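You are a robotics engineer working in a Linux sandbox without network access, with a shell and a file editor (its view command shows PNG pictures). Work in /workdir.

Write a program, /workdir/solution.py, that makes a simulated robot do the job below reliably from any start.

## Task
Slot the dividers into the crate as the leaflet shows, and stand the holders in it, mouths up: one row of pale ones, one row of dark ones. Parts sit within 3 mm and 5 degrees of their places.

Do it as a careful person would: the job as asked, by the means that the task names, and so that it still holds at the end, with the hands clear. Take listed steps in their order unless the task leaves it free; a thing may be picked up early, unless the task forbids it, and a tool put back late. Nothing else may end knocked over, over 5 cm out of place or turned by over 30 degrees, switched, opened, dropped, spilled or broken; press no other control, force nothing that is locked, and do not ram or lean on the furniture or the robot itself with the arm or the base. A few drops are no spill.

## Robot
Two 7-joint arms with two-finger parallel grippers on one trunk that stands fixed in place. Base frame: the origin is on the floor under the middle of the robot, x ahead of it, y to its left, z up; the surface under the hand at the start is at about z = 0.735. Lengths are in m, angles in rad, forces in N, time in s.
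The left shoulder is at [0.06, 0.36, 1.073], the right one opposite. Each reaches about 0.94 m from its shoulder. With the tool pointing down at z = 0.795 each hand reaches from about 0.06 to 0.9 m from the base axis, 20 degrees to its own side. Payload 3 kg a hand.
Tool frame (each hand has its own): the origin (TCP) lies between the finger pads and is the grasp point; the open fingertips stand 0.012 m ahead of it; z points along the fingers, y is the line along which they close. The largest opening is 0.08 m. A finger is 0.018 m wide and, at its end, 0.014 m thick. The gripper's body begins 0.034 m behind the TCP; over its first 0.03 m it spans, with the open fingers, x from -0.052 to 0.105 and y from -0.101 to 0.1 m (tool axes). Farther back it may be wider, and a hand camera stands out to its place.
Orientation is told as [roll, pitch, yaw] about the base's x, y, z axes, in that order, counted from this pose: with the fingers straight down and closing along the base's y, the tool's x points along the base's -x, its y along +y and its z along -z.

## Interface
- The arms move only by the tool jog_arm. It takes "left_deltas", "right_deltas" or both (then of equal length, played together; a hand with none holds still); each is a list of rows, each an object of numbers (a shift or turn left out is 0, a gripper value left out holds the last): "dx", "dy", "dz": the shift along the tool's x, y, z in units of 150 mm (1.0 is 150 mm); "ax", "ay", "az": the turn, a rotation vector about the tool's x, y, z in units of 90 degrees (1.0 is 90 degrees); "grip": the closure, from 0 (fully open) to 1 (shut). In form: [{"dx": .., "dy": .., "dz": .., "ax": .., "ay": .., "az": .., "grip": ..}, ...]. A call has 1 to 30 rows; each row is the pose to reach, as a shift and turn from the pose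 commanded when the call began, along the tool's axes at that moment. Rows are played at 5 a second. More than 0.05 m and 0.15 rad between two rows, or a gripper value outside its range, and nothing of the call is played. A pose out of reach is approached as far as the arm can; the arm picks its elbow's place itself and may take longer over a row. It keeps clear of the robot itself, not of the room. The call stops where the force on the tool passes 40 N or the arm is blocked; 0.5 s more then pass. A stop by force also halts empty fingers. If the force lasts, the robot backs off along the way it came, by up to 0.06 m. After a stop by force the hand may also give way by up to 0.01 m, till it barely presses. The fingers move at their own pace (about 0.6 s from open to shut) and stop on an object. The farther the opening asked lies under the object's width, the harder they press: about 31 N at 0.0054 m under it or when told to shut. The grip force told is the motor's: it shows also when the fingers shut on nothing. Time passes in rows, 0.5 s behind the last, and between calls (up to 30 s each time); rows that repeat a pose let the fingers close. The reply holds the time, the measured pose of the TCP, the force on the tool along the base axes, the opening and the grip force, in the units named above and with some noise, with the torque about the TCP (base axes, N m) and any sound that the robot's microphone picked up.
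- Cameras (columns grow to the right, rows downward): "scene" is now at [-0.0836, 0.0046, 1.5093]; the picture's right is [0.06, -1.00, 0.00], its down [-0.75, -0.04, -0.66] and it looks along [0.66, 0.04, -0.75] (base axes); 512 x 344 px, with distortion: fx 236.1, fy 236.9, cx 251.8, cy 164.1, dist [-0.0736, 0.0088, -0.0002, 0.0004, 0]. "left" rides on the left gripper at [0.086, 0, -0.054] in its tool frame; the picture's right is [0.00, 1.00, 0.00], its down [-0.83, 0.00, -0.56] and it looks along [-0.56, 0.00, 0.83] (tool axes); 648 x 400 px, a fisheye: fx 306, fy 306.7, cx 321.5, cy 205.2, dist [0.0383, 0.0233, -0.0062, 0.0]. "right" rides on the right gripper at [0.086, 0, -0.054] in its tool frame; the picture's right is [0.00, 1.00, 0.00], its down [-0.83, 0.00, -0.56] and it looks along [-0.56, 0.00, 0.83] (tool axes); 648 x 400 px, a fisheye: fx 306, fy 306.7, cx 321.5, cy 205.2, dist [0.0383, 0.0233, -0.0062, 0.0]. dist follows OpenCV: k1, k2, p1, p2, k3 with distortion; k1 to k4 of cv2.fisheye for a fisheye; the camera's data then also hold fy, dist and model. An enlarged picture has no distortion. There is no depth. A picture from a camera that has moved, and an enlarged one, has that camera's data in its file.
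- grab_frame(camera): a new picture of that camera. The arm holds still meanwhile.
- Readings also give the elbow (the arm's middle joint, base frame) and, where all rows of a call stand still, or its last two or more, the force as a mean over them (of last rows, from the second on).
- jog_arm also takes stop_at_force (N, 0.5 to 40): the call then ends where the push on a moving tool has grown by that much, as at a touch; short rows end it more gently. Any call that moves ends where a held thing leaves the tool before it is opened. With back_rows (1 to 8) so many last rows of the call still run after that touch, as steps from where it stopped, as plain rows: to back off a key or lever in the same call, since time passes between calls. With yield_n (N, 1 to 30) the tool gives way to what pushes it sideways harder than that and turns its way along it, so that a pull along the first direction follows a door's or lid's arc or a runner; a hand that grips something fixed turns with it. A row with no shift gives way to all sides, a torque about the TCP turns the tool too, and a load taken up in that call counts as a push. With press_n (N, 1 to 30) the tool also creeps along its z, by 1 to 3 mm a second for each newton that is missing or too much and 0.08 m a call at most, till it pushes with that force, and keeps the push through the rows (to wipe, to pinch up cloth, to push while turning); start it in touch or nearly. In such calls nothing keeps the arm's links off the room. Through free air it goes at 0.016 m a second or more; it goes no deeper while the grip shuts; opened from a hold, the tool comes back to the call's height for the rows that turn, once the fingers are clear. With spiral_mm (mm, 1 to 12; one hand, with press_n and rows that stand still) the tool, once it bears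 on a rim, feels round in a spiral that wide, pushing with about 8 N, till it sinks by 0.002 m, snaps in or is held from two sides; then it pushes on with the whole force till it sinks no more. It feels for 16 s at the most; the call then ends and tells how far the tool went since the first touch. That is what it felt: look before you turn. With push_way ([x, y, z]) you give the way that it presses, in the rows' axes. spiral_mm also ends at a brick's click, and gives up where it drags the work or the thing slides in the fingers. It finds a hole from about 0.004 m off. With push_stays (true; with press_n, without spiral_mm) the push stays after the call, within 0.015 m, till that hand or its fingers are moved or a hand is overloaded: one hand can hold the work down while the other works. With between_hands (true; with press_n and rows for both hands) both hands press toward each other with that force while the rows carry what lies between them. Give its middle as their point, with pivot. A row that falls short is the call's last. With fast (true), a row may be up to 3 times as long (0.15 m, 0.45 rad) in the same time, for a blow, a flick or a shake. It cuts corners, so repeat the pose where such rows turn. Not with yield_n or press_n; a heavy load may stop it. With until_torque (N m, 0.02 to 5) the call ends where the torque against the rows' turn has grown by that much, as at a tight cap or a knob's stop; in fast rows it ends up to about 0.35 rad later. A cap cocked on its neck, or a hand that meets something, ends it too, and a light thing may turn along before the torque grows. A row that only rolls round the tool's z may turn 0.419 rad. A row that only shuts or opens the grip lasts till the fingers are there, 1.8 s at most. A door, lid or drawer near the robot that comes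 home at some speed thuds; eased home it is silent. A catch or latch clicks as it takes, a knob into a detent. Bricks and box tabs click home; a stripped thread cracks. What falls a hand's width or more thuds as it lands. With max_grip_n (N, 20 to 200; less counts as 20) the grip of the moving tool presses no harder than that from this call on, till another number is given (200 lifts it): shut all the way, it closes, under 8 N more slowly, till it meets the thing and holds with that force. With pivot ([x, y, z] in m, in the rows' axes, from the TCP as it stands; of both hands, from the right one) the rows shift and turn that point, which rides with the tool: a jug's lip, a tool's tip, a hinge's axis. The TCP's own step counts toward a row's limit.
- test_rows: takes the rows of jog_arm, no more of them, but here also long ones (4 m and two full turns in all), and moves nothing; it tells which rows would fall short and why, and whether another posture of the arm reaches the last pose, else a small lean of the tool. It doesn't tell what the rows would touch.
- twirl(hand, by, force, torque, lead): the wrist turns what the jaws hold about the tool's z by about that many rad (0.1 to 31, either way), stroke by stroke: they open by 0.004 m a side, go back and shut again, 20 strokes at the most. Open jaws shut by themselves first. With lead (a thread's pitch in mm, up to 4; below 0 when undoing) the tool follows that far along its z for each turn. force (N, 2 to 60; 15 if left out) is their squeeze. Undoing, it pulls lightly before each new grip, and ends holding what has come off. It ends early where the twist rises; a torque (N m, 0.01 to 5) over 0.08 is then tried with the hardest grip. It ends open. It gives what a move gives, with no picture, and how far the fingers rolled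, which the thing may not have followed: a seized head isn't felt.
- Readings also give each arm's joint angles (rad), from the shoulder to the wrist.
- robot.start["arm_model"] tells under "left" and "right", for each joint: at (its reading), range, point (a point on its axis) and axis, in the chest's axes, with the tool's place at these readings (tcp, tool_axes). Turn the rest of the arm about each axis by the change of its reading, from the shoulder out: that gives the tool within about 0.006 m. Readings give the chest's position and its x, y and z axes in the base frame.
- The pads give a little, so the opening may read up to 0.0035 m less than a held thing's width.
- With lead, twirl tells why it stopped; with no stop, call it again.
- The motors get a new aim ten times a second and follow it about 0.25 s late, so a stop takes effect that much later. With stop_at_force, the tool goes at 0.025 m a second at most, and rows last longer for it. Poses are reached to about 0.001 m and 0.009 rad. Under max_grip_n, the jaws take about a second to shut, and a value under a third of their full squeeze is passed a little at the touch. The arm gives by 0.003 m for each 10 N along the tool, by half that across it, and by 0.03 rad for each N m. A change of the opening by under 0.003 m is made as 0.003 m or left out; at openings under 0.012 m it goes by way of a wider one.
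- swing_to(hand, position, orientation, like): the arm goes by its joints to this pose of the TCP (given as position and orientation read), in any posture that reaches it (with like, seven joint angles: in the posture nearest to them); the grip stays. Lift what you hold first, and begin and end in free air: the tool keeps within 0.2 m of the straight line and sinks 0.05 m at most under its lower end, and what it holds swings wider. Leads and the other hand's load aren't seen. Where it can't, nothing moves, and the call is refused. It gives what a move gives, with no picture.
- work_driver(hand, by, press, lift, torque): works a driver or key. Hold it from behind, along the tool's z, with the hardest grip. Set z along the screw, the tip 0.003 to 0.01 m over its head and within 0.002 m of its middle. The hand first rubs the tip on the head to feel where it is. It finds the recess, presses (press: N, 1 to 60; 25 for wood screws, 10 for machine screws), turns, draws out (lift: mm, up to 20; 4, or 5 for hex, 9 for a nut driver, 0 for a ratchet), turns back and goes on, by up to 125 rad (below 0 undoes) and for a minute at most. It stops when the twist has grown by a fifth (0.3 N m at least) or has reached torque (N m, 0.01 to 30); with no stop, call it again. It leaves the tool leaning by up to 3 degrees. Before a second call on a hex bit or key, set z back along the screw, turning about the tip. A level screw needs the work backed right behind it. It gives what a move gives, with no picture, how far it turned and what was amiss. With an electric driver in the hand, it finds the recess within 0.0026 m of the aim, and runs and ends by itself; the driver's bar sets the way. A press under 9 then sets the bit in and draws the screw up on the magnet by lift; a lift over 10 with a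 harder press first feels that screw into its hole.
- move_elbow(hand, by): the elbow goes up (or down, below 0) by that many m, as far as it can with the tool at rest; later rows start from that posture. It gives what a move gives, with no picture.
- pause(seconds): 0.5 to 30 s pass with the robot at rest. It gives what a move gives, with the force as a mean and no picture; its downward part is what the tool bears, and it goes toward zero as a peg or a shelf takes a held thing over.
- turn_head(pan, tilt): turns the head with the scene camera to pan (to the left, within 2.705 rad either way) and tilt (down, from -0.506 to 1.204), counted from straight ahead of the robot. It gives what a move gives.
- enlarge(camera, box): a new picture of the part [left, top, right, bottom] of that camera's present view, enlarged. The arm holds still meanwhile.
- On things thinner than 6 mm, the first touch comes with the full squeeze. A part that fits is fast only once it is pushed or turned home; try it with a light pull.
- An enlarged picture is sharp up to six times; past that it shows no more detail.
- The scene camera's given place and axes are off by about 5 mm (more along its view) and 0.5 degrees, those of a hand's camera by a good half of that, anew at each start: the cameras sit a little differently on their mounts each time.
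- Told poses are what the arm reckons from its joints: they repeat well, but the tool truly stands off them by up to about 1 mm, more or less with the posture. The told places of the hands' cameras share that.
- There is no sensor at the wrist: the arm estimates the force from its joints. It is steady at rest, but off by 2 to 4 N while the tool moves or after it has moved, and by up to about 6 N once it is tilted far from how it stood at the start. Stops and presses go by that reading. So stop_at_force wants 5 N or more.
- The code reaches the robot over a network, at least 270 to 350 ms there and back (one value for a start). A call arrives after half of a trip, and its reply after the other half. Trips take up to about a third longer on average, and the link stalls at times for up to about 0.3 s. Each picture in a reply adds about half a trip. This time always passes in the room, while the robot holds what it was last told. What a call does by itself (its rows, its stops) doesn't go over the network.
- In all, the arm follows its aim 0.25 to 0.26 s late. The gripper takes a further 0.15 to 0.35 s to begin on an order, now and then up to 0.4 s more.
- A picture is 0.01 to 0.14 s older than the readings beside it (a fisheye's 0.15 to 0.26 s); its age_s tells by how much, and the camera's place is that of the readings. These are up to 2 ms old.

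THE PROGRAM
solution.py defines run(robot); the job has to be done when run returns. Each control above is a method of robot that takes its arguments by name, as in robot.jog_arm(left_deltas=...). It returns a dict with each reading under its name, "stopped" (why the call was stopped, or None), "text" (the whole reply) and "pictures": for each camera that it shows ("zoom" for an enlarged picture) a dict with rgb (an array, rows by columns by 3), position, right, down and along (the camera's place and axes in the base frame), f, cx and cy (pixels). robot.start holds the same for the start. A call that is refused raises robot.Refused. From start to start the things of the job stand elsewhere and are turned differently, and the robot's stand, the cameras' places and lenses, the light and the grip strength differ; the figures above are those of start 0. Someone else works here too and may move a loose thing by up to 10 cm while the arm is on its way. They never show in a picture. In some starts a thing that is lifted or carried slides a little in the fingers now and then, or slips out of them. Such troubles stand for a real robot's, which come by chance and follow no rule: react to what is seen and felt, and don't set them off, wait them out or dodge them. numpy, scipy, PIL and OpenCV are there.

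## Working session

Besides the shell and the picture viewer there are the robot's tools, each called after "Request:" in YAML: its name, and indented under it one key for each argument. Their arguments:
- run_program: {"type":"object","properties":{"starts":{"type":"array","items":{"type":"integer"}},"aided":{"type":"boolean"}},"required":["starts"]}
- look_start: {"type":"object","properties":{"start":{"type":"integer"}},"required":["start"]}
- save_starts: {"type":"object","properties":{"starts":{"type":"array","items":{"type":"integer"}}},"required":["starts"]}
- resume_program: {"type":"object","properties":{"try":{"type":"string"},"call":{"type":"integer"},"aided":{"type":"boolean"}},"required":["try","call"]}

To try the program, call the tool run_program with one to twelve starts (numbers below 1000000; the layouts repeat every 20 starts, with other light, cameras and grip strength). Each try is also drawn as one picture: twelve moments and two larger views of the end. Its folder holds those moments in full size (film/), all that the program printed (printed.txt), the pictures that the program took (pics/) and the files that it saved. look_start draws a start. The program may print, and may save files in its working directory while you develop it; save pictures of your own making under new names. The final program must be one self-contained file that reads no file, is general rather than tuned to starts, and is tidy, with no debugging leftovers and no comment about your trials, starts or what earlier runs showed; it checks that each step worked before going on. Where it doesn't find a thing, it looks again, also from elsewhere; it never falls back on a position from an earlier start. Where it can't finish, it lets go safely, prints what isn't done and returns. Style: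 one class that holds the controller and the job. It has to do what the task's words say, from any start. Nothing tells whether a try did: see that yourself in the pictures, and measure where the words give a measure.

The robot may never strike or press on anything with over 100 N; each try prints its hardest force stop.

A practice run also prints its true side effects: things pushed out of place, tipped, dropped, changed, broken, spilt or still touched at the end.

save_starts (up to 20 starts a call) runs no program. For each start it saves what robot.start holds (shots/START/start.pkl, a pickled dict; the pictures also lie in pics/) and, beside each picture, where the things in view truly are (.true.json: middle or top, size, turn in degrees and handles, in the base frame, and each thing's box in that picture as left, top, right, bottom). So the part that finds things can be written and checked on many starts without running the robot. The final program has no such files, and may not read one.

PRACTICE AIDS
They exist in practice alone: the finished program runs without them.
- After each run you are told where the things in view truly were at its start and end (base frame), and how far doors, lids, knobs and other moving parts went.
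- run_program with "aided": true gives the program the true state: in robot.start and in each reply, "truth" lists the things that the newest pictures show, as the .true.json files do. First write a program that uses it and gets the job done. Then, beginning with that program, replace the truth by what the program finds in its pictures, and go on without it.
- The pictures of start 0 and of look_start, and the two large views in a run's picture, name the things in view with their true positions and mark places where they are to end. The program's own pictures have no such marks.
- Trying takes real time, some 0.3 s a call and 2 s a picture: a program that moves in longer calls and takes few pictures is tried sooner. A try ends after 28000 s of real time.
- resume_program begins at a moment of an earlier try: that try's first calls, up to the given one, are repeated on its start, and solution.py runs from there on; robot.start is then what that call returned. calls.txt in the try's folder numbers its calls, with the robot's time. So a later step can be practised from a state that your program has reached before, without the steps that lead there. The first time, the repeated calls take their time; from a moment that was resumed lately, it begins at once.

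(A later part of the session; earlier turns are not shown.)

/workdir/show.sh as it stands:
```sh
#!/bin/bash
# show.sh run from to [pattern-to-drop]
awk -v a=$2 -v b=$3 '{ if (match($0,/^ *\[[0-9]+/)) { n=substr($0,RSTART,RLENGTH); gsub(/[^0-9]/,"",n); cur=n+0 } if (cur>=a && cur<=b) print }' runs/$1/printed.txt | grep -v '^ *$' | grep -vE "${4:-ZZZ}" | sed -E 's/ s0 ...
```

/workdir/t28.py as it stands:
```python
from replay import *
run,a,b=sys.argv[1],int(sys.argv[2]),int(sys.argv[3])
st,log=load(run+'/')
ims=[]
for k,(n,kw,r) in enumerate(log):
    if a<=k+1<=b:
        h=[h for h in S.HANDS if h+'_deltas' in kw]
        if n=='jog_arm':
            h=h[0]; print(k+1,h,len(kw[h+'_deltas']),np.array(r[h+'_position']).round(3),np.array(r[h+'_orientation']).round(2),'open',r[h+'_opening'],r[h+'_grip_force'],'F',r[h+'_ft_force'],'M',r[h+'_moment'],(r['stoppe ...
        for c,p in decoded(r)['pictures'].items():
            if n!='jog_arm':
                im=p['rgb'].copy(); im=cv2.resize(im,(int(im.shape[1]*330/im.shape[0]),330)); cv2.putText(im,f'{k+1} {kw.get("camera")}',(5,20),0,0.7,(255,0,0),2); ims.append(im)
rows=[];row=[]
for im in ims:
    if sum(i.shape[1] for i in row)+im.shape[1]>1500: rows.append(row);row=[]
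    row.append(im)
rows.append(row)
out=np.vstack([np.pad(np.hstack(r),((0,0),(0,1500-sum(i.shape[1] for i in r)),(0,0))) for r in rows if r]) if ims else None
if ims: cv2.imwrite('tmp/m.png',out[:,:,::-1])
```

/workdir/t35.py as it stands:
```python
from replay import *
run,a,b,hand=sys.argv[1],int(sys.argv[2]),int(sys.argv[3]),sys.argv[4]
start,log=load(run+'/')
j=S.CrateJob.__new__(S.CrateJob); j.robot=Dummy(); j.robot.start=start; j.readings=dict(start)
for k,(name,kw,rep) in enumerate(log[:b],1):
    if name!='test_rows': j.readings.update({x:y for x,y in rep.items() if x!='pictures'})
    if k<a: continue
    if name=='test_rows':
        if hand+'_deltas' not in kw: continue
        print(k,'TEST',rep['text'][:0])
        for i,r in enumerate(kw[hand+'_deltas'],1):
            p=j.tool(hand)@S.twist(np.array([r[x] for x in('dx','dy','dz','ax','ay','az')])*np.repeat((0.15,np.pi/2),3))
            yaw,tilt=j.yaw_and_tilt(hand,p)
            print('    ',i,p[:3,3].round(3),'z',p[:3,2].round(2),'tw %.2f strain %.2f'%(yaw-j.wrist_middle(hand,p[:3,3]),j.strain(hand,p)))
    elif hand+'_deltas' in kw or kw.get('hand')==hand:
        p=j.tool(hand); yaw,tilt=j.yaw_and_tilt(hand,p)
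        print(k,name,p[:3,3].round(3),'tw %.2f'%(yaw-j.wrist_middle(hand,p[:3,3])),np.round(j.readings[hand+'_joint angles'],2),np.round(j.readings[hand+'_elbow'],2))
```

```bash
cd /workdir; cat ev.sh; for s in 54 55 56 57 58 59 60 61 62 63; do echo "== $s"; ./ev.sh 025_start$s | cut -c1-200 | head -40; done
```

```text
#!/bin/bash
# ev.sh run [from to]
awk -v a=${2:-0} -v b=${3:-9999} '{ if (match($0,/^ *\[[0-9]+/)) { n=substr($0,RSTART,RLENGTH); gsub(/[^0-9]/,"",n); cur=n+0 } if (cur>=a && cur<=b) print }' runs/$1/printed.txt | grep -E "DROP|plan|fallen|standing|\] lost|TEXT|^real|one|drag|push|set down|CAP" | grep -vE "would fall|row 1'\]|plan .*l0\.0 .*w[56] sk0(\.0)?\] *$" | sed -E "s/ s0\.[0-9]+( b[0-9]+)? err/ err/; s/ e\[[^]]*\]//g; s/, /,/g; s/ [0-9]+s\]/]/; s/err [^t]* t/t/; s/stopped in row/stop/; s/the force on the tool passed its limit/force/; s/\(the readings.*//; s/([0-9]\.[0-9])[0-9]{3} /\1 /; s/\.0([],\ ])/\1/g; s/out of reach,approached as far as the arm can/oor/; s/ \(1 is at the shoulder\)//" | cut -c1-${W:-140}
== 54
Done: the dividers and both rows of holders are in the crate.
real 1776 cpu 102 calls 419
== 55
   [211] TEXT ['heard: thud','stop 7 (right hand): the held thing left the tool']
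[212] lost pale(0.358,-0.279,0.940 y115.4 l0.4 s0.70) 0.0000
[233] fallen pale(0.390,-0.215,0.767 y36.6 l87 s0.70) fit[s0.77 n556]
[235] plan pale(0.390,-0.215,0.767 y36.6 l87 s0.70) right 3.5 grip[[12,0,100] z[-0.71,0,-0.71] w68 sk0]
[250] set down m[-1.1,0.1,0.7,1.8,3.9,-1.5]
   [287] TEXT ['stop 8 (left hand): the held thing left the tool']
[287] lost pale(0.474,0.491,0.854 y-27.7 l0.3 s0.78) 0.0000
[309] fallen pale(0.434,0.410,0.767 y-27 l87 s0.78) fit[s0.71 n792]
[311] plan pale(0.434,0.410,0.767 y-27 l87 s0.78) left 2.7 grip[[14,0,98] z[-0.82,0,-0.57] w67 sk0]
   [320] TEXT ['left hand oor: row 5 (row 5: joint 4 at its end; short by 0.002 m and 0.07 rad)']
   [324] TEXT ['left hand oor: row 3 (row 3: joint 4 at its end; short by 0.003 m and 0.087 rad)']
[326] set down m[0.8,1,0.6,4.3,-4,-10.8]
   [332] TEXT ['left hand oor: row 22 (row 22: joint 5,6 at its end; short by 0.004 m and 0.052 rad)']
   [337] TEXT ['left hand oor: row 1 (row 1: joint 5,6 at its end; short by 0.01 m and 0.017 rad)']
   [339] TEXT ['left hand oor: row 1 (row 1: joint 5,6 at its end; short by 0.01 m and 0.017 rad)']
   [346] TEXT ['left hand oor: row 1 (row 1: joint 5,6 at its end; short by 0.01 m and 0.017 rad)']
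   [348] TEXT ['left hand oor: row 1 (row 1: joint 5,6 at its end; short by 0.01 m and 0.017 rad)']
   [375] TEXT ['left hand oor: row 1 (row 1: joint 5,6 at its end; short by 0.01 m and 0.017 rad)']
   [402] TEXT ['left hand oor: row 1 (row 1: joint 5,6 at its end; short by 0.01 m and 0.017 rad)']
   [404] TEXT ['left hand oor: row 1 (row 1: joint 5,6 at its end; short by 0.01 m and 0.017 rad)']
   [418] TEXT ['left hand oor: row 1 (row 1: joint 5,6 at its end; short by 0.01 m and 0.017 rad)']
   [420] TEXT ['left hand oor: row 1 (row 1: joint 5,6 at its end; short by 0.01 m and 0.017 rad)']
   [427] TEXT ['left hand oor: row 1 (row 1: joint 5,6 at its end; short by 0.01 m and 0.017 rad)']
   [429] TEXT ['left hand oor: row 1 (row 1: joint 5,6 at its end; short by 0.01 m and 0.017 rad)']
   [456] TEXT ['left hand oor: row 1 (row 1: joint 5,6 at its end; short by 0.01 m and 0.017 rad)']
   [483] TEXT ['left hand oor: row 1 (row 1: joint 5,6 at its end; short by 0.01 m and 0.017 rad)']
   [485] TEXT ['left hand oor: row 1 (row 1: joint 5,6 at its end; short by 0.01 m and 0.017 rad)']
Not done. Still to be put into the crate: {'long': 0,'short': 0,'pale': 2,'dark': 4}
real 1678 cpu 197 calls 485
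== 56
[181] standing pale(0.455,0.354,0.794 y15.1 l0 s0.79)
   [217] TEXT ['heard: thud','stop 7 (right hand): the held thing left the tool']
   [218] TEXT ['heard: thud']
[218] lost pale(0.445,-0.389,0.940 y-99.9 l0.4 s0.80) 0.0000
Not done. Still to be put into the crate: {'long': 0,'short': 0,'pale': 1,'dark': 4}
real 2916 cpu 937 calls 477
== 57
[291] standing dark(0.491,-0.166,0.794 y83.7 l0 s0.79)
Done: the dividers and both rows of holders are in the crate.
real 1617 cpu 95 calls 399
== 58
Done: the dividers and both rows of holders are in the crate.
real 1591 cpu 94 calls 391
== 59
[153] set down m[0.3,0.7,0.8,-0.2,-2.5,5.8]
[171] set down m[1.4,-0.9,1.3,-1.6,-4,-3.1]
Done: the dividers and both rows of holders are in the crate.
real 1872 cpu 104 calls 467
== 60
   [340] TEXT ['heard: thud','stop 12 (right hand): the held thing left the tool']
[341] lost dark(0.587,-0.189,0.941 y-75.2 l0.4 s0.71) 0.0000
[384] fallen dark(0.446,-0.207,0.767 y147.6 l87.3 s0.71) fit[s0.68 n838]
[386] plan dark(0.446,-0.207,0.767 y147.6 l87.3 s0.71) right 2.7 grip[[12,0,100] z[-0.71,0,-0.71] w68 sk0]
[402] set down m[-0.1,-0,0.6,1.3,3.1,-1.7]
Done: the dividers and both rows of holders are in the crate.
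real 2082 cpu 244 calls 486
== 61
Done: the dividers and both rows of holders are in the crate.
real 1589 cpu 91 calls 376
== 62
Done: the dividers and both rows of holders are in the crate.
real 1775 cpu 100 calls 427
== 63
[446] set down m[-1,0.4,1.4,1.9,-0.1,7.9]
[463] set down m[1.1,1.3,71,9.5,-0.6,0.2]
[487] fallen dark(0.662,0.195,0.803 y11.9 l0.4 s0.81) fit[s0.72 n817]
[489] plan dark(0.600,0.109,0.802 y-77.9 l2.4 s0.78) left 1.2 grip[[0,-31,100] z[0,0.05,-1] w5 sk0]
[502] set down m[-0.3,-1,71.2,-8.3,3,-4]
[525] fallen dark(0.507,0.286,0.767 y97 l87.2 s0.78) fit[s0.76 n664]
[527] plan dark(0.663,0.195,0.802 y11.4 l1.3 s0.81) left 1.3 grip[[0,-31,100] z[0,0.05,-1] w5 sk0]
[554] fallen dark(0.661,0.195,0.803 y12 l0.6 s0.81) fit[s0.68 n821]
[556] plan dark(0.661,0.195,0.803 y12 l0.6 s0.81) left 1.3 grip[[0,-31,100] z[0,0.05,-1] w5 sk0]
DEV CAP
real 3002 cpu 565 calls 643
```

```bash
cd /workdir && ./show.sh 025_start63 395 530 "  fits|\] crate|\] off|\] fits" | cut -c1-200
```

```text
[398] load dark( s0.59) 0.68 m[-0.7,-0.3,-2.8,4.4,4.3,3.0]
[402] load dark( s0.59) 0.69 m[-0.7,-0.3,-2.9,4.7,4.0,2.4]
[403] lowered 0.02 -0.00 [-0.4,-0.4,-0.2]
[406] load dark( s0.59) 0.60 m[-1.1,-0.1,-2.5,5.0,4.3,-0.2]
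[407] lowered 0 0.00 [0.2,0.1,0.5]
[410] load dark( s0.59) 0.64 m[-1.2,0.0,-2.4,0.4,2.2,-1.0]
[413] check dark(0.617,0.031,0.802 y-78.3 l0.0 s0.59) fit[s0.76 n183] m[0.4,0.9,0.0,0.0,0.0,-1.0]
[417] check pale(0.661,0.193,0.802 y-78.2 l0.0 s0.77) fit[s0.84 n336] m[-1.4,1.7,0.0,0.0,0.0,2.6]
[417] check dark(0.633,-0.045,0.802 y-78.2 l0.0 s0.77) fit[s0.70 n351] m[-2.7,1.3,0.0,0.0,0.0,-2.0]
[417] check pale(0.692,0.045,0.802 y-78.2 l0.0 s0.74) fit[s0.82 n328] m[-2.2,0.4,0.0,0.0,0.0,2.0]
[417] check dark(0.602,0.103,0.802 y-78.2 l0.0 s0.78) fit[s0.67 n371] m[-2.7,0.5,0.0,0.0,0.0,-6.6]
[417] check pale(0.707,-0.030,0.802 y-78.2 l0.0 s0.75) fit[s0.76 n363] m[-1.1,1.5,0.0,0.0,0.0,10.2]
[417] check dark(0.586,0.178,0.802 y-78.2 l0.0 s0.81) fit[s0.72 n327] m[-3.0,1.2,0.0,0.0,0.0,-3.2]
[417] check pale(0.676,0.119,0.802 y-78.2 l0.0 s0.64) fit[s0.55 n354] m[2.2,1.5,0.0,0.0,0.0,19.7]
[417] check dark(0.617,0.029,0.802 y-78.2 l0.0 s0.59) fit[s0.66 n351] m[-2.4,1.2,0.0,0.0,0.0,2.5]
[418] plan pale(0.678,0.117,0.802 y-77.0 l0.0 s0.64) left 2.0232 grip[[0.0,-31.0,100.0] z[0.0,0.05,-1.0] w5 sk0.0]
[421] update pale(0.678,0.117,0.802 y-77.0 l0.0 s0.64) 0.63 m[5.7,-0.2,1.6,4.6,-46.7,-28.3]
[423] descended 0.0009
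[424] gripped pale(0.678,0.114,0.804 y-78.7 l2.7 s0.64) 0.00 0.0050
[429] load pale( s0.64) 0.73 m[5.8,0.3,-0.2,0.4,47.1,-3.3]
[433] load pale( s0.64) 0.73 m[5.9,0.3,-0.7,-3.2,46.0,-1.0]
[443] load pale( s0.64) 0.66 m[5.7,0.2,-0.3,-1.7,45.1,-1.8]
[446] set down m[-1.0,0.4,1.4,1.9,-0.1,7.9]
[449] update pale(0.456,-0.127,0.794 y135.0 l0.0 s0.64) 0.80 m[-1.1,0.4,0.2,0.1,-0.1,8.7]
[450] plan dark(0.587,0.181,0.802 y-78.4 l0.0 s0.81) left 1.2262 grip[[0.0,-31.0,100.0] z[0.0,0.05,-1.0] w5 sk0.0]
[453] update dark(0.587,0.181,0.802 y-78.4 l0.0 s0.81) 0.62 m[0.3,-2.9,0.9,-24.3,1.0,-6.6]
[455] descended 0.0010
[456] gripped dark(0.585,0.180,0.803 y-78.7 l1.4 s0.81) 0.00 0.0050
[461] load dark( s0.81) 0.73 m[-0.2,-0.1,1.1,0.1,-2.8,3.0]
[463] set down m[1.1,1.3,71.0,9.5,-0.6,0.2]
[466] update dark(0.556,0.233,0.794 y-45.0 l0.0 s0.81) 0.07 m[0.9,2.7,-0.0,-0.0,-0.0,8.0]
   [469] TEXT ['right hand out of reach,approached as far as the arm can: row 1']
[477] update dark(0.634,-0.042,0.802 y-78.3 l0.0 s0.77) 0.65 m[0.1,-0.0,-0.7,-7.9,4.3,-8.9]
[477] update dark(0.602,0.106,0.802 y-78.5 l0.0 s0.78) 0.58 m[-4.9,-1.9,0.2,-16.1,38.8,10.8]
[477] update pale(0.456,-0.128,0.794 y135.5 l0.0 s0.64) 0.80 m[0.2,0.3,0.5,-0.4,-0.0,3.3]
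[477] update dark(0.618,0.032,0.802 y-78.0 l0.0 s0.59) 0.58 m[-0.8,0.9,-0.3,1.9,10.3,-7.5]
[487] fallen dark(0.662,0.195,0.803 y11.9 l0.4 s0.81) fit[s0.72 n817]
[489] plan dark(0.600,0.109,0.802 y-77.9 l2.4 s0.78) left 1.2935 grip[[0.0,-31.0,100.0] z[0.0,0.05,-1.0] w5 sk0.0]
[492] update dark(0.600,0.109,0.802 y-77.9 l2.4 s0.78) 0.57 m[0.3,1.0,3.3,23.7,-5.1,-0.5]
[494] descended 0.0017
[495] gripped dark(0.600,0.108,0.805 y-78.0 l2.0 s0.78) 0.00 0.0050
[500] load dark( s0.78) 0.70 m[-1.6,-0.1,1.5,2.9,-30.1,1.1]
[502] set down m[-0.3,-1.0,71.2,-8.3,3.0,-4.0]
[505] update dark(0.556,0.153,0.794 y-45.0 l0.0 s0.78) 0.20 m[-1.6,1.2,0.0,-0.0,0.0,-29.6]
[515] update dark(0.634,-0.043,0.801 y-78.8 l0.5 s0.77) 0.63 m[0.1,-0.3,0.0,-2.5,-0.8,-2.0]
[515] update dark(0.662,0.195,0.803 y11.9 l0.4 s0.81) 0.51 m[1.8,-1.5,-0.6,-12.4,-15.8,-10.0]
[515] update pale(0.456,-0.128,0.794 y135.7 l0.0 s0.64) 0.80 m[0.1,0.0,0.6,-0.5,-0.1,-1.7]
[515] update dark(0.619,0.032,0.802 y-78.5 l0.6 s0.59) 0.52 m[1.4,-2.2,0.2,-14.6,-13.0,1.8]
[525] fallen dark(0.507,0.286,0.767 y97.0 l87.2 s0.78) fit[s0.76 n664]
[527] plan dark(0.663,0.195,0.802 y11.4 l1.3 s0.81) left 1.3391 grip[[0.0,-31.0,100.0] z[0.0,0.05,-1.0] w5 sk0.0]
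[530] update dark(0.663,0.195,0.802 y11.4 l1.3 s0.81) 0.58 m[-3.1,0.8,0.6,7.8,26.8,9.4]
```

View /workdir/runs/025_start63/film.png

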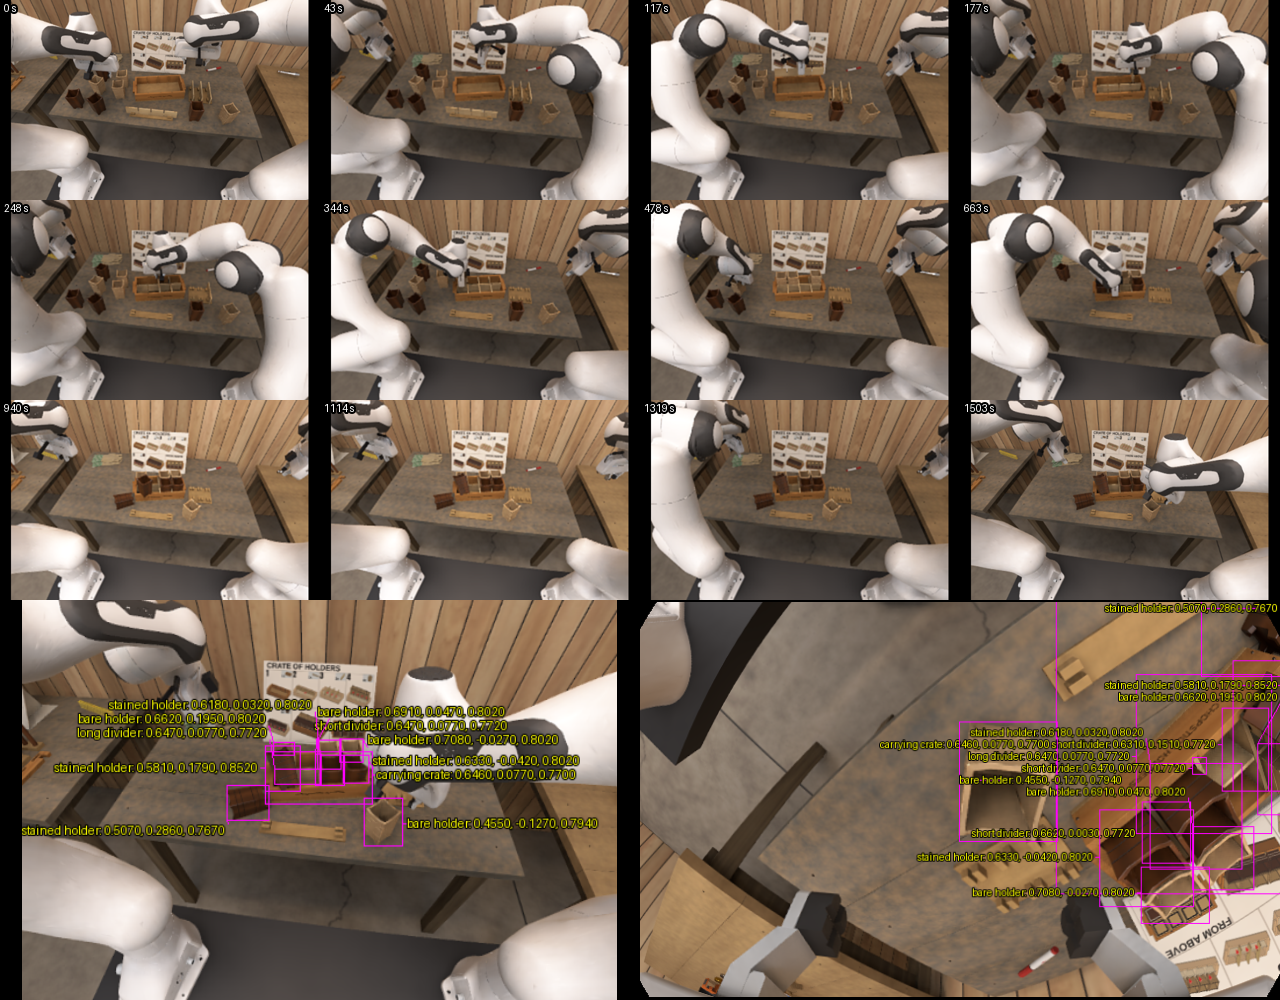

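```bash
cd /workdir && ./show.sh 025_start63 0 530 "zzz" | grep -E "\] crate" | cut -c1-120 | awk 'NR%4==0 || NR>48' | tail -40; python3 t28.py 025_start63 411 433 | cut -c1-140
```

```text
[169] crate crate(0.647,0.077,0.770 y-78.1 l0.0 s0.60) 0.82 m[0.5,-0.3,0.0,0.6,0.1,-2.1]
[191] crate crate(0.646,0.076,0.770 y-78.3 l0.0 s0.60) 0.83 m[-0.2,0.1,0.5,-1.2,-0.3,-0.1]
[213] crate crate(0.646,0.076,0.770 y-78.2 l0.0 s0.60) 0.81 m[0.5,-0.3,0.4,-1.9,0.0,-2.6]
[230] crate crate(0.646,0.076,0.770 y-78.2 l0.0 s0.60) 0.80 m[0.1,0.2,0.9,0.0,0.4,-3.3]
[254] crate crate(0.648,0.076,0.770 y-78.3 l0.0 s0.60) 0.79 m[0.0,0.1,-0.1,0.5,-0.5,0.2]
[277] crate crate(0.648,0.076,0.770 y-78.3 l0.0 s0.60) 0.75 m[-0.7,-2.3,0.7,-0.9,-0.7,5.9]
[281] crate crate(0.645,0.076,0.770 y-77.9 l0.0 s0.60) 0.76 m[0.1,1.0,0.3,-0.2,-0.2,-5.4]
[285] crate crate(0.646,0.076,0.770 y-78.2 l0.0 s0.60) 0.79 m[0.2,0.4,0.5,-0.9,0.7,-2.2]
[289] crate crate(0.647,0.076,0.770 y-78.4 l0.0 s0.60) 0.77 m[0.1,0.1,0.7,0.1,0.5,0.2]
[294] crate crate(0.647,0.076,0.770 y-78.3 l0.0 s0.60) 0.80 m[-0.5,-0.2,0.5,-0.2,0.2,2.2]
[304] crate crate(0.647,0.076,0.770 y-78.2 l0.0 s0.60) 0.76 m[0.6,0.8,-0.1,-0.1,0.3,-1.1]
[308] crate crate(0.648,0.076,0.770 y-78.3 l0.0 s0.60) 0.77 m[-0.3,-0.4,-0.1,-0.3,0.6,1.5]
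[312] crate crate(0.647,0.076,0.770 y-78.2 l0.0 s0.60) 0.80 m[-0.1,-0.3,-0.1,-0.4,0.3,1.2]
[317] crate crate(0.647,0.076,0.770 y-78.1 l0.0 s0.60) 0.80 m[0.2,0.7,-0.3,0.0,0.2,-3.0]
[327] crate crate(0.648,0.076,0.770 y-78.3 l0.0 s0.60) 0.79 m[-0.6,-1.3,0.3,-0.5,0.4,0.7]
[331] crate crate(0.646,0.076,0.770 y-78.3 l0.0 s0.60) 0.79 m[0.2,-0.1,0.2,-0.3,0.2,0.0]
[335] crate crate(0.646,0.076,0.770 y-78.3 l0.0 s0.60) 0.79 m[0.3,0.2,0.1,-0.2,0.1,0.5]
[339] crate crate(0.646,0.076,0.770 y-78.2 l0.0 s0.60) 0.80 m[-0.1,0.1,0.2,-0.1,0.3,-0.9]
[344] crate crate(0.646,0.076,0.770 y-78.3 l0.0 s0.60) 0.81 m[-0.1,0.1,0.4,-0.0,-0.2,0.4]
[353] crate crate(0.646,0.076,0.770 y-78.3 l0.0 s0.60) 0.77 m[0.0,-0.4,0.1,-0.3,0.0,1.5]
[357] crate crate(0.646,0.076,0.770 y-78.2 l0.0 s0.60) 0.79 m[0.1,0.0,0.1,-0.3,0.0,0.4]
[361] crate crate(0.646,0.076,0.770 y-78.2 l0.0 s0.60) 0.78 m[0.6,0.4,-0.0,-0.0,-0.0,-2.3]
[365] crate crate(0.647,0.076,0.770 y-78.3 l0.0 s0.60) 0.82 m[0.1,-0.4,-0.1,-0.7,-0.1,0.5]
[370] crate crate(0.646,0.075,0.770 y-78.3 l0.0 s0.60) 0.79 m[-0.9,0.2,0.1,0.2,0.1,0.6]
[374] crate crate(0.646,0.076,0.770 y-78.2 l0.0 s0.60) 0.79 m[0.0,0.2,0.1,-0.4,0.1,0.8]
[378] crate crate(0.646,0.076,0.770 y-78.2 l0.0 s0.60) 0.80 m[0.5,-0.3,-0.1,-0.8,-0.1,-1.7]
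[382] crate crate(0.646,0.076,0.770 y-78.3 l0.0 s0.60) 0.82 m[-0.1,0.1,-0.1,0.1,-0.1,1.7]
[387] crate crate(0.646,0.076,0.770 y-78.2 l0.0 s0.60) 0.76 m[0.2,0.1,0.1,0.1,-0.2,-1.1]
[396] crate crate(0.646,0.076,0.770 y-78.2 l0.0 s0.60) 0.77 m[-0.6,-0.4,0.1,-0.1,-0.0,1.2]
[400] crate crate(0.646,0.076,0.770 y-78.2 l0.0 s0.60) 0.76 m[0.1,0.2,0.1,-0.1,-0.1,-0.3]
[404] crate crate(0.646,0.076,0.770 y-78.2 l0.0 s0.60) 0.77 m[0.3,-0.3,-0.1,-0.6,0.0,-0.0]
[408] crate crate(0.646,0.076,0.770 y-78.2 l0.0 s0.60) 0.74 m[-0.0,0.4,-0.0,-0.0,0.0,2.8]
[413] crate crate(0.646,0.076,0.770 y-78.0 l0.0 s0.60) 0.77 m[-0.1,-0.1,-0.0,0.1,0.1,-4.2]
[417] crate crate(0.646,0.076,0.770 y-78.3 l0.0 s0.60) 0.60 m[1.9,0.2,0.1,0.4,0.1,1.8]
[427] crate crate(0.627,0.168,0.770 y-78.2 l0.0 s0.60) 0.56 m[93.3,-0.3,-0.0,0.3,0.0,-0.5]
[431] crate crate(0.612,0.055,0.770 y-78.2 l0.0 s0.60) 0.69 m[78.3,-10.3,0.0,0.3,0.0,10.8]
[435] crate crate(0.778,-0.146,0.770 y-75.6 l0.0 s0.60) 0.30 m[68.6,-15.5,0.0,-0.1,-0.1,41.2]
[437] crate crate(0.602,-0.168,0.770 y-89.6 l0.0 s0.60) 0.19 m[-85.8,-8.2,0.2,0.2,-0.4,5.8]
[477] crate crate(0.738,-0.072,0.770 y-79.6 l0.0 s0.60) 0.36 m[-97.6,11.4,0.2,0.5,0.1,-12.5]
[515] crate crate(0.646,-0.086,0.770 y-85.6 l0.0 s0.60) 0.31 m[-91.3,11.8,-0.1,1.2,-0.0,-15.6]
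411 left 3 [0.587 0.026 0.842] [ 0.05 -0.   -1.36] open 0.0223 0.0 F [0.2, 0.1, 0.7] M [0.15, -0.1, 0.23] 
412 left 8 [0.582 0.025 0.942] [ 0.05 -0.   -1.36] open 0.0223 0.0 F [1.3, 0.0, -0.5] M [0.04, 0.17, 0.1] 
414 left 21 [0.616 0.049 1.005] [0.   0.   0.71] open 0.0799 0.0 F [-1.6, -0.1, -1.1] M [-0.02, -0.11, 0.12] 
416 left 16 [0.618 0.104 1.005] [ 0.   -0.   -0.79] open 0.0799 0.1 F [0.4, -0.4, -1.0] M [-0.07, -0.04, 0.34] 
419 left 9 [0.713 0.126 0.943] [-0.05  0.   -1.34] open 0.0223 0.0 F [-1.2, 1.2, -0.5] M [-0.2, -0.16, 0.11] 
422 left 4 [0.712 0.128 0.945] [-0.05 -0.04 -1.37] open 0.0223 0.0 F [-0.3, 0.8, -1.3] M [-0.18, 0.02, 0.25] 
423 left 23 [0.708 0.123 0.844] [-0.05 -0.04 -1.37] open 0.0223 0.0 F [-0.1, -0.2, -0.4] M [-0.04, -0.08, 0.35] 
424 left 3 [0.708 0.123 0.845] [-0.05 -0.04 -1.37] open 0.0053 43.4 F [0.6, 0.1, 0.3] M [-0.07, 0.0, 0.31] 
425 left 8 [0.707 0.125 0.904] [-0.05 -0.04 -1.37] open 0.0053 42.9 F [-0.1, 0.4, -2.0] M [-0.07, -0.1, 0.26] 
426 left 14 [0.707 0.125 0.981] [-0.05  0.   -1.36] open 0.0053 43.0 F [0.2, -0.4, -1.9] M [0.02, 0.04, 0.24] 
430 left 6 [0.727 0.029 0.98 ] [-0.05 -0.05 -1.36] open 0.0053 43.0 F [0.6, 1.6, -0.6] M [-0.15, -0.04, 0.08] 
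```

View /workdir/tmp/m.png

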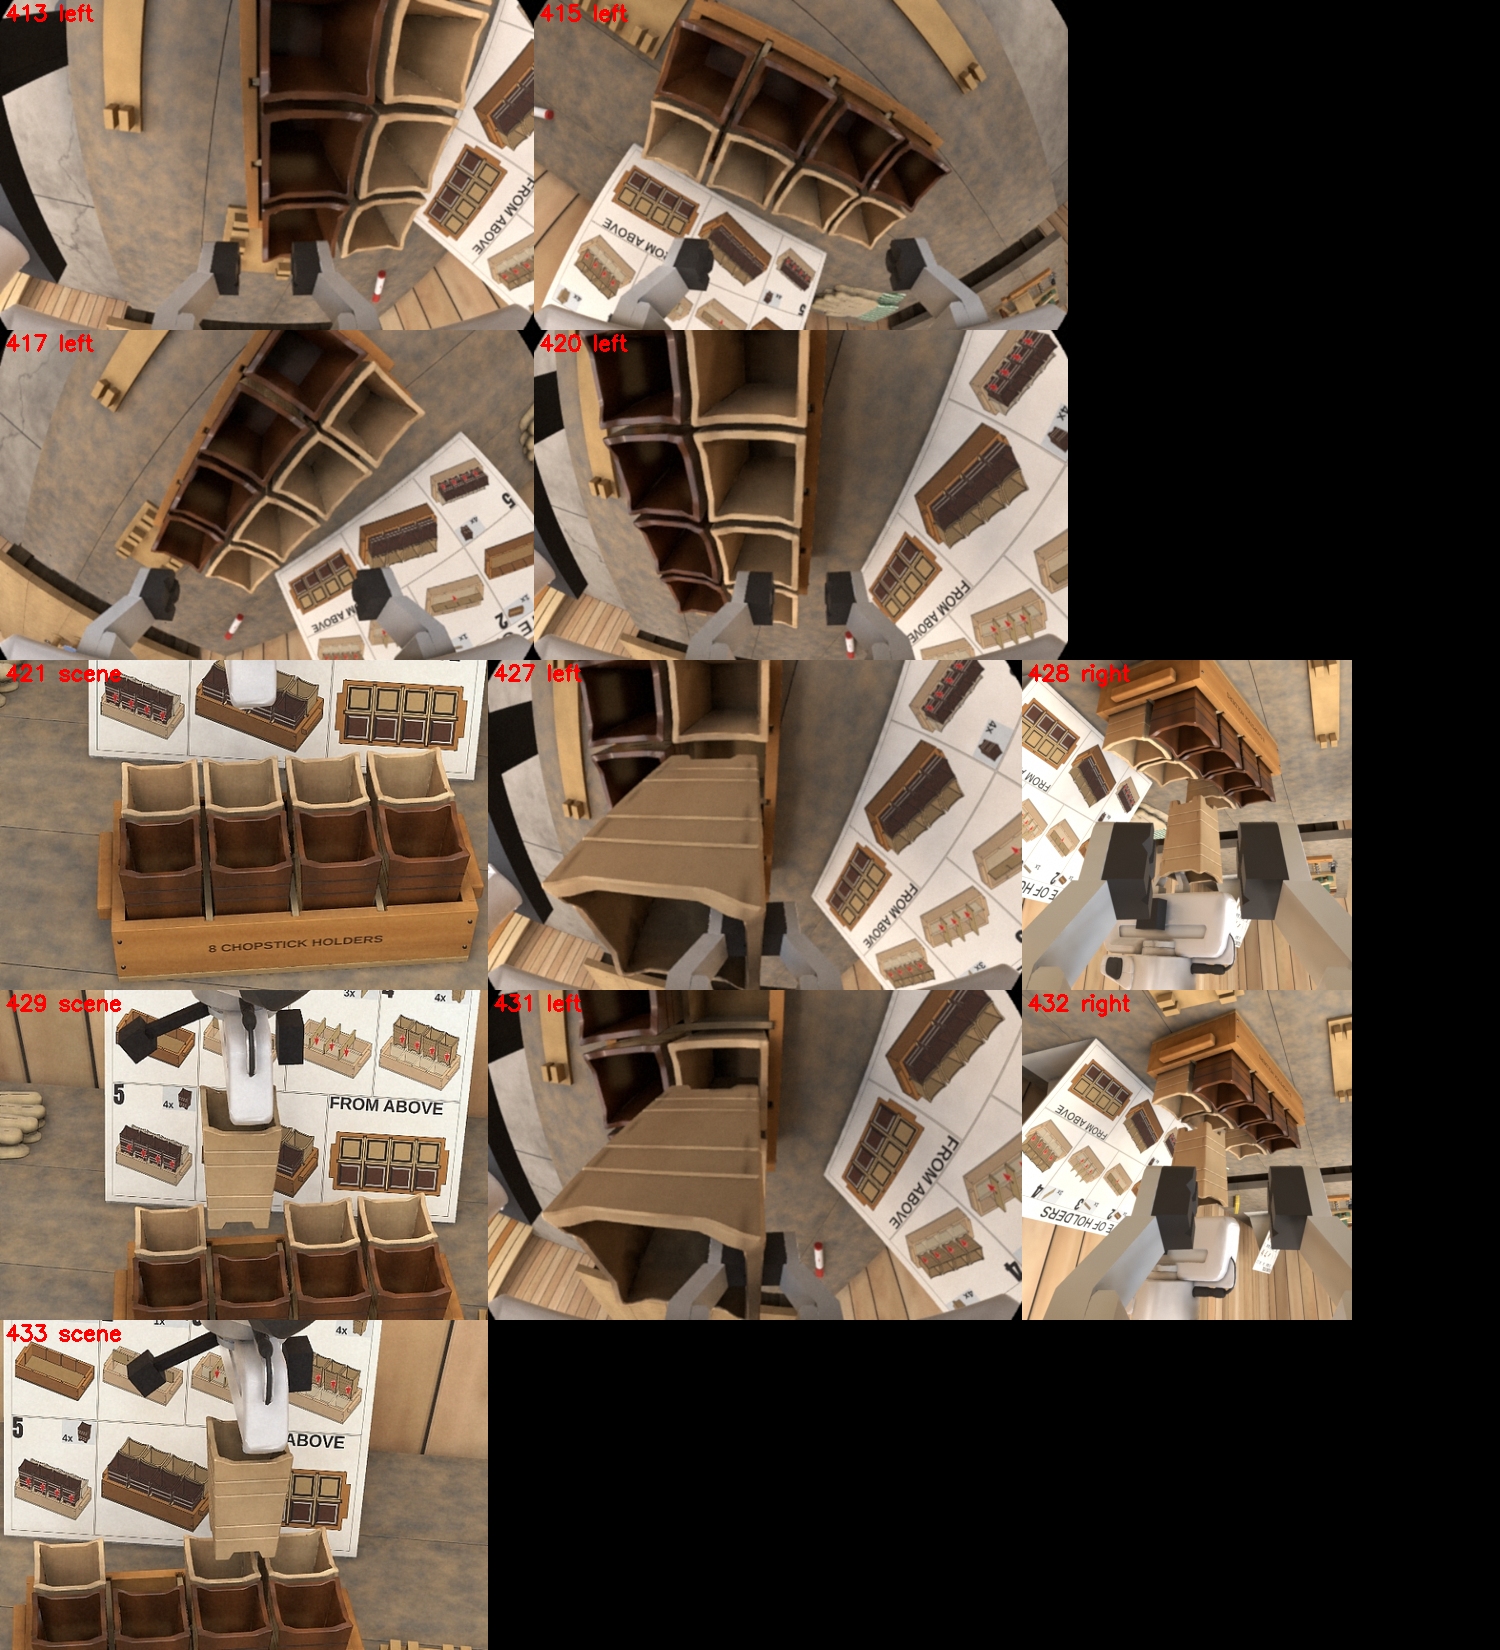

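```bash
cd /workdir && ./show.sh 025_start55 309 352 "  fits|\] crate|\] fits" | cut -c1-220; python3 t35.py 025_start55 316 352 left | cut -c1-200
```

```text
[309] fallen pale(0.434,0.410,0.767 y-27.0 l87.0 s0.78) fit[s0.71 n792]
[311] plan pale(0.434,0.410,0.767 y-27.0 l87.0 s0.78) left 2.7562 grip[[14.0,0.0,98.0] z[-0.82,0.0,-0.57] w67 sk0.0]
[314] update pale(0.434,0.410,0.767 y-27.0 l87.0 s0.78) 0.66 m[-0.6,1.6,-0.4,31.4,2.6,-1.7]
[316] descended 0.0002
[317] gripped pale(0.433,0.410,0.766 y-26.9 l88.8 s0.78) 0.06 0.0675
   [320] TEXT ['left hand out of reach,approached as far as the arm can: row 5 (row 5: joint 4 at its end (1 is at the shoulder); short by 0.002 m and
[323] load pale( s0.78) 0.58 m[1.3,0.1,-0.9,2.5,-28.9,0.9]
   [324] TEXT ['left hand out of reach,approached as far as the arm can: row 3 (row 3: joint 4 at its end (1 is at the shoulder); short by 0.003 m and
[326] set down m[0.8,1.0,0.6,4.3,-4.0,-10.8]
[329] update pale(0.414,0.359,0.794 y-135.0 l0.0 s0.78) 0.64 m[-1.7,0.2,-0.4,-0.3,0.1,43.6]
   [330] TEXT ['left hand would fall short: row 4,6,7,8,9 (row 4: joint 5,6 at its end (1 is at the shoulder); short by 0.01 m and 0.244 rad; another 
[331] plan pale(0.415,0.360,0.794 y-132.5 l0.0 s0.78) left 1.6465 grip[[0.0,-31.0,100.0] z[0.0,0.05,-1.0] w5 sk0.0]
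   [332] TEXT ['left hand out of reach,approached as far as the arm can: row 22 (row 22: joint 5,6 at its end (1 is at the shoulder); short by 0.004 m
   [333] TEXT ['left hand would fall short: row 1,3,4,5,6 (row 1: joint 5,6 at its end (1 is at the shoulder); short by 0.036 m and 0.349 rad; another
   [334] TEXT ['left hand would fall short: row 1,2,3,4,5,6,7 (row 1: joint 5,6 at its end (1 is at the shoulder); short by 0.012 m and 0.524 rad; ano
   [335] TEXT ['left hand would fall short: row 1,2,3,4,5,6 (row 1: joint 5,6 at its end (1 is at the shoulder); short by 0.131 m and 0.471 rad; anoth
   [336] TEXT ['left hand would fall short: row 1,2,3,4,5,6,7,8 (row 1: joint 5,6 at its end (1 is at the shoulder); short by 0.136 m and 0.279 rad; a
   [337] TEXT ['left hand out of reach,approached as far as the arm can: row 1 (row 1: joint 5,6 at its end (1 is at the shoulder); short by 0.01 m an
   [338] TEXT ['right hand would fall short: row 3,4,5,6 (row 3: the arm would meet the other arm; short by 0.047 m and 0.052 rad; another posture of 
   [339] TEXT ['left hand out of reach,approached as far as the arm can: row 1 (row 1: joint 5,6 at its end (1 is at the shoulder); short by 0.01 m an
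   [342] TEXT ['left hand would fall short: row 1,2,3,4,5,6 (row 1: joint 5,6 at its end (1 is at the shoulder); short by 0.036 m and 0.349 rad; anoth
   [343] TEXT ['left hand would fall short: row 1,2,3,4,5,6,7 (row 1: joint 5,6 at its end (1 is at the shoulder); short by 0.012 m and 0.524 rad; ano
   [344] TEXT ['left hand would fall short: row 1,2,3,4,5,6 (row 1: joint 5,6 at its end (1 is at the shoulder); short by 0.131 m and 0.471 rad; anoth
   [345] TEXT ['left hand would fall short: row 1,2,3,4,5,6,7,8 (row 1: joint 5,6 at its end (1 is at the shoulder); short by 0.136 m and 0.279 rad; a
   [346] TEXT ['left hand out of reach,approached as far as the arm can: row 1 (row 1: joint 5,6 at its end (1 is at the shoulder); short by 0.01 m an
   [347] TEXT ['right hand would fall short: row 3,4,5,6 (row 3: the arm would meet the other arm; short by 0.047 m and 0.052 rad; another posture of 
   [348] TEXT ['left hand out of reach,approached as far as the arm can: row 1 (row 1: joint 5,6 at its end (1 is at the shoulder); short by 0.01 m an
   [351] TEXT ['left hand would fall short: row 1,2,3,4,5,6,7 (row 1: joint 5,6 at its end (1 is at the shoulder); short by 0.012 m and 0.524 rad; ano
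   [352] TEXT ['left hand would fall short: row 1,2,3,4,5,6,7,8 (row 1: joint 5,6 at its end (1 is at the shoulder); short by 0.007 m and 0.314 rad; a
316 jog_arm [0.416 0.376 0.782] tw -1.30 [-0.05  0.24  0.09  2.71 -1.7   0.56 -0.36] [0.21 0.36 1.36]
317 jog_arm [0.416 0.376 0.782] tw -1.30 [-0.05  0.24  0.09  2.71 -1.71  0.56 -0.36] [0.21 0.36 1.36]
318 jog_arm [0.416 0.376 0.842] tw -1.30 [-0.05 -0.    0.09  2.81 -1.46  0.53 -0.63] [0.14 0.36 1.39]
319 jog_arm [0.409 0.359 0.987] tw 0.52 [-0.18 -0.67  0.26  3.03  0.58  0.45 -0.69] [-0.07  0.31  1.37]
320 jog_arm [0.408 0.355 0.987] tw 0.88 [-0.77 -1.22  1.18  3.03  1.56  0.81 -0.8 ] [-0.09  0.11  1.21]
324 jog_arm [0.41  0.356 0.987] tw 0.94 [-0.73 -1.15  1.19  3.03  1.56  0.68 -0.73] [-0.1   0.12  1.23]
325 jog_arm [0.406 0.35  0.848] tw 1.52 [-1.15 -1.12  2.17  2.74  2.27  0.04 -0.34] [-0.    0.05  1.17]
326 jog_arm [0.405 0.349 0.834] tw 1.60 [-1.23 -1.12  2.25  2.67  2.28 -0.06 -0.27] [0.02 0.05 1.16]
327 jog_arm [0.405 0.349 0.834] tw 1.60 [-1.23 -1.12  2.25  2.67  2.28 -0.06 -0.27] [0.02 0.05 1.16]
328 jog_arm [0.348 0.293 0.894] tw 1.80 [-1.15 -0.65  2.25  2.73  2.27 -0.49 -0.36] [0.02 0.12 1.29]
330 TEST 
     1 [0.359 0.303 0.904] z [ 0.58  0.26 -0.77] tw 1.38 strain 1.22
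     2 [0.37  0.313 0.915] z [ 0.44  0.03 -0.9 ] tw 0.96 strain 0.92
     3 [0.38  0.323 0.925] z [ 0.23 -0.05 -0.97] tw 0.55 strain 0.39
     4 [0.391 0.333 0.935] z [ 0.03  0.04 -1.  ] tw 0.13 strain 0.19
     5 [0.394 0.337 0.835] z [ 0.03  0.04 -1.  ] tw 0.12 strain 0.20
     6 [0.394 0.337 0.975] z [ 0.03  0.04 -1.  ] tw 0.12 strain 0.17
     7 [0.458 0.231 0.979] z [ 0.04  0.02 -1.  ] tw -0.13 strain 0.07
     8 [0.521 0.125 0.983] z [ 0.05 -0.01 -1.  ] tw -0.47 strain 0.03
     9 [0.521 0.125 0.843] z [ 0.05 -0.01 -1.  ] tw -0.47 strain 0.04
331 TEST 
     1 [0.371 0.316 0.904] z [ 0.59  0.24 -0.77] tw 1.33 strain 1.22
     2 [0.394 0.34  0.915] z [ 0.45 -0.01 -0.9 ] tw 0.87 strain 0.68
     3 [0.417 0.363 0.925] z [ 0.2  -0.12 -0.97] tw 0.42 strain 0.22
     4 [0.44  0.387 0.935] z [-0.04 -0.04 -1.  ] tw -0.02 strain 0.10
     5 [0.436 0.383 0.835] z [-0.04 -0.04 -1.  ] tw -0.01 strain 0.11
     6 [0.436 0.383 0.975] z [-0.04 -0.04 -1.  ] tw -0.01 strain 0.09
     7 [0.51  0.249 0.979] z [-0.05 -0.02 -1.  ] tw -0.20 strain 0.04
     8 [0.583 0.115 0.983] z [-0.05  0.01 -1.  ] tw -0.50 strain 0.04
     9 [0.583 0.115 0.843] z [-0.05  0.01 -1.  ] tw -0.50 strain 0.03
332 jog_arm [0.418 0.367 0.944] tw 0.37 [ 1.55 -0.25 -1.52  2.4   2.86 -0.57 -3.31] [0.14 0.44 1.38]
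333 TEST 
     1 [0.391 0.333 0.935] z [ 0.03  0.04 -1.  ] tw 0.12 strain 0.19
     2 [0.394 0.337 0.836] z [ 0.03  0.04 -1.  ] tw 0.11 strain 0.20
     3 [0.394 0.337 0.976] z [ 0.03  0.04 -1.  ] tw 0.11 strain 0.17
     4 [0.457 0.23  0.98 ] z [ 0.05  0.02 -1.  ] tw -0.14 strain 0.07
     5 [0.519 0.124 0.983] z [ 0.05 -0.01 -1.  ] tw -0.48 strain 0.03
     6 [0.519 0.124 0.843] z [ 0.05 -0.01 -1.  ] tw -0.48 strain 0.04
334 TEST 
     1 [0.426 0.356 0.941] z [ 0.05 -0.14 -0.99] tw -0.24 strain 0.13
     2 [0.434 0.346 0.938] z [-0.05 -0.07 -1.  ] tw -0.85 strain 0.10
     3 [0.442 0.336 0.935] z [-0.04  0.03 -1.  ] tw -1.46 strain 0.11
     4 [0.439 0.339 0.835] z [-0.04  0.03 -1.  ] tw -1.47 strain 0.11
     5 [0.439 0.339 0.976] z [-0.04  0.03 -1.  ] tw -1.47 strain 0.11
     6 [0.581 0.114 0.983] z [-0.05  0.01 -1.  ] tw -0.51 strain 0.04
     7 [0.581 0.114 0.843] z [-0.05  0.01 -1.  ] tw -0.51 strain 0.03
335 TEST 
     1 [0.557 0.337 0.939] z [ 0.08 -0.08 -0.99] tw -0.07 strain 0.04
     2 [0.696 0.307 0.935] z [ 0.05  0.01 -1.  ] tw -0.54 strain 0.07
     3 [0.701 0.308 0.835] z [ 0.05  0.01 -1.  ] tw -0.54 strain 0.08
     4 [0.701 0.308 0.976] z [ 0.05  0.01 -1.  ] tw -0.54 strain 0.09
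     5 [0.519 0.124 0.983] z [ 0.05 -0.01 -1.  ] tw -0.48 strain 0.03
     6 [0.519 0.124 0.843] z [ 0.05 -0.01 -1.  ] tw -0.48 strain 0.04
336 TEST 
     1 [0.572 0.358 0.939] z [ 0.11 -0.05 -0.99] tw 0.67 strain 0.04
     2 [0.726 0.349 0.935] z [ 0.01 -0.05 -1.  ] tw 0.96 strain 0.14
     3 [0.727 0.344 0.835] z [ 0.01 -0.05 -1.  ] tw 0.97 strain 0.14
     4 [0.727 0.344 0.976] z [ 0.01 -0.05 -1.  ] tw 0.97 strain 0.16
     5 [0.679 0.267 0.978] z [-0.02 -0.04 -1.  ] tw 0.46 strain 0.08
     6 [0.63  0.19  0.981] z [-0.04 -0.02 -1.  ] tw -0.03 strain 0.05
     7 [0.581 0.114 0.983] z [-0.05  0.01 -1.  ] tw -0.51 strain 0.04
     8 [0.581 0.114 0.843] z [-0.05  0.01 -1.  ] tw -0.51 strain 0.03
337 jog_arm [0.418 0.367 0.943] tw 0.37 [ 1.55 -0.25 -1.52  2.4   2.86 -0.57 -3.31] [0.14 0.44 1.38]
339 jog_arm [0.418 0.367 0.943] tw 0.37 [ 1.55 -0.25 -1.52  2.4   2.86 -0.57 -3.31] [0.14 0.44 1.38]
342 TEST 
     1 [0.391 0.333 0.935] z [ 0.03  0.04 -1.  ] tw 0.12 strain 0.19
     2 [0.394 0.337 0.836] z [ 0.03  0.04 -1.  ] tw 0.11 strain 0.20
     3 [0.394 0.337 0.976] z [ 0.03  0.04 -1.  ] tw 0.11 strain 0.17
     4 [0.457 0.231 0.98 ] z [ 0.05  0.02 -1.  ] tw -0.14 strain 0.07
     5 [0.519 0.124 0.984] z [ 0.05 -0.01 -1.  ] tw -0.48 strain 0.03
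     6 [0.519 0.124 0.844] z [ 0.05 -0.01 -1.  ] tw -0.48 strain 0.04
343 TEST 
     1 [0.426 0.356 0.941] z [ 0.05 -0.14 -0.99] tw -0.24 strain 0.13
     2 [0.434 0.346 0.938] z [-0.05 -0.07 -1.  ] tw -0.85 strain 0.10
     3 [0.442 0.336 0.935] z [-0.04  0.03 -1.  ] tw -1.46 strain 0.11
     4 [0.438 0.339 0.836] z [-0.04  0.03 -1.  ] tw -1.47 strain 0.11
     5 [0.438 0.339 0.976] z [-0.04  0.03 -1.  ] tw -1.47 strain 0.11
     6 [0.581 0.114 0.984] z [-0.05  0.01 -1.  ] tw -0.51 strain 0.04
     7 [0.581 0.114 0.844] z [-0.05  0.01 -1.  ] tw -0.51 strain 0.03
344 TEST 
     1 [0.557 0.337 0.939] z [ 0.08 -0.08 -0.99] tw -0.07 strain 0.04
     2 [0.696 0.307 0.935] z [ 0.05  0.01 -1.  ] tw -0.54 strain 0.07
     3 [0.701 0.308 0.836] z [ 0.05  0.01 -1.  ] tw -0.54 strain 0.08
     4 [0.701 0.308 0.976] z [ 0.05  0.01 -1.  ] tw -0.54 strain 0.09
     5 [0.519 0.124 0.984] z [ 0.05 -0.01 -1.  ] tw -0.48 strain 0.03
     6 [0.519 0.124 0.844] z [ 0.05 -0.01 -1.  ] tw -0.48 strain 0.04
345 TEST 
     1 [0.572 0.358 0.939] z [ 0.11 -0.05 -0.99] tw 0.67 strain 0.04
     2 [0.726 0.349 0.935] z [ 0.01 -0.05 -1.  ] tw 0.96 strain 0.14
     3 [0.727 0.344 0.836] z [ 0.01 -0.05 -1.  ] tw 0.97 strain 0.14
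     4 [0.727 0.344 0.976] z [ 0.01 -0.05 -1.  ] tw 0.97 strain 0.16
     5 [0.678 0.267 0.978] z [-0.02 -0.04 -1.  ] tw 0.46 strain 0.08
     6 [0.63  0.191 0.981] z [-0.04 -0.02 -1.  ] tw -0.03 strain 0.05
     7 [0.581 0.114 0.984] z [-0.05  0.01 -1.  ] tw -0.51 strain 0.04
     8 [0.581 0.114 0.844] z [-0.05  0.01 -1.  ] tw -0.51 strain 0.03
346 jog_arm [0.418 0.367 0.943] tw 0.37 [ 1.55 -0.26 -1.52  2.4   2.86 -0.57 -3.3 ] [0.14 0.44 1.38]
348 jog_arm [0.418 0.367 0.943] tw 0.37 [ 1.55 -0.26 -1.52  2.4   2.86 -0.57 -3.3 ] [0.14 0.44 1.38]
351 TEST 
     1 [0.426 0.356 0.941] z [ 0.05 -0.14 -0.99] tw -0.24 strain 0.13
     2 [0.434 0.346 0.938] z [-0.05 -0.07 -1.  ] tw -0.85 strain 0.10
     3 [0.442 0.336 0.935] z [-0.04  0.03 -1.  ] tw -1.46 strain 0.11
     4 [0.439 0.339 0.836] z [-0.04  0.03 -1.  ] tw -1.47 strain 0.11
     5 [0.439 0.339 0.976] z [-0.04  0.03 -1.  ] tw -1.47 strain 0.11
     6 [0.566 0.479 0.976] z [-0.05  0.   -1.  ] tw -1.02 strain 0.03
     7 [0.566 0.479 0.836] z [-0.05  0.   -1.  ] tw -1.02 strain 0.03
352 TEST 
     1 [0.403 0.376 0.939] z [ 0.12 -0.01 -0.99] tw 0.96 strain 0.21
     2 [0.389 0.385 0.935] z [ 0.04 -0.03 -1.  ] tw 1.54 strain 0.20
     3 [0.392 0.381 0.836] z [ 0.04 -0.03 -1.  ] tw 1.55 strain 0.20
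     4 [0.392 0.381 0.976] z [ 0.04 -0.03 -1.  ] tw 1.55 strain 0.17
     5 [0.45  0.414 0.976] z [ 0.   -0.05 -1.  ] tw 0.68 strain 0.08
     6 [0.508 0.446 0.976] z [-0.03 -0.04 -1.  ] tw -0.18 strain 0.05
     7 [0.566 0.479 0.976] z [-0.05 -0.   -1.  ] tw -1.02 strain 0.03
     8 [0.566 0.479 0.836] z [-0.05  0.   -1.  ] tw -1.02 strain 0.03
```

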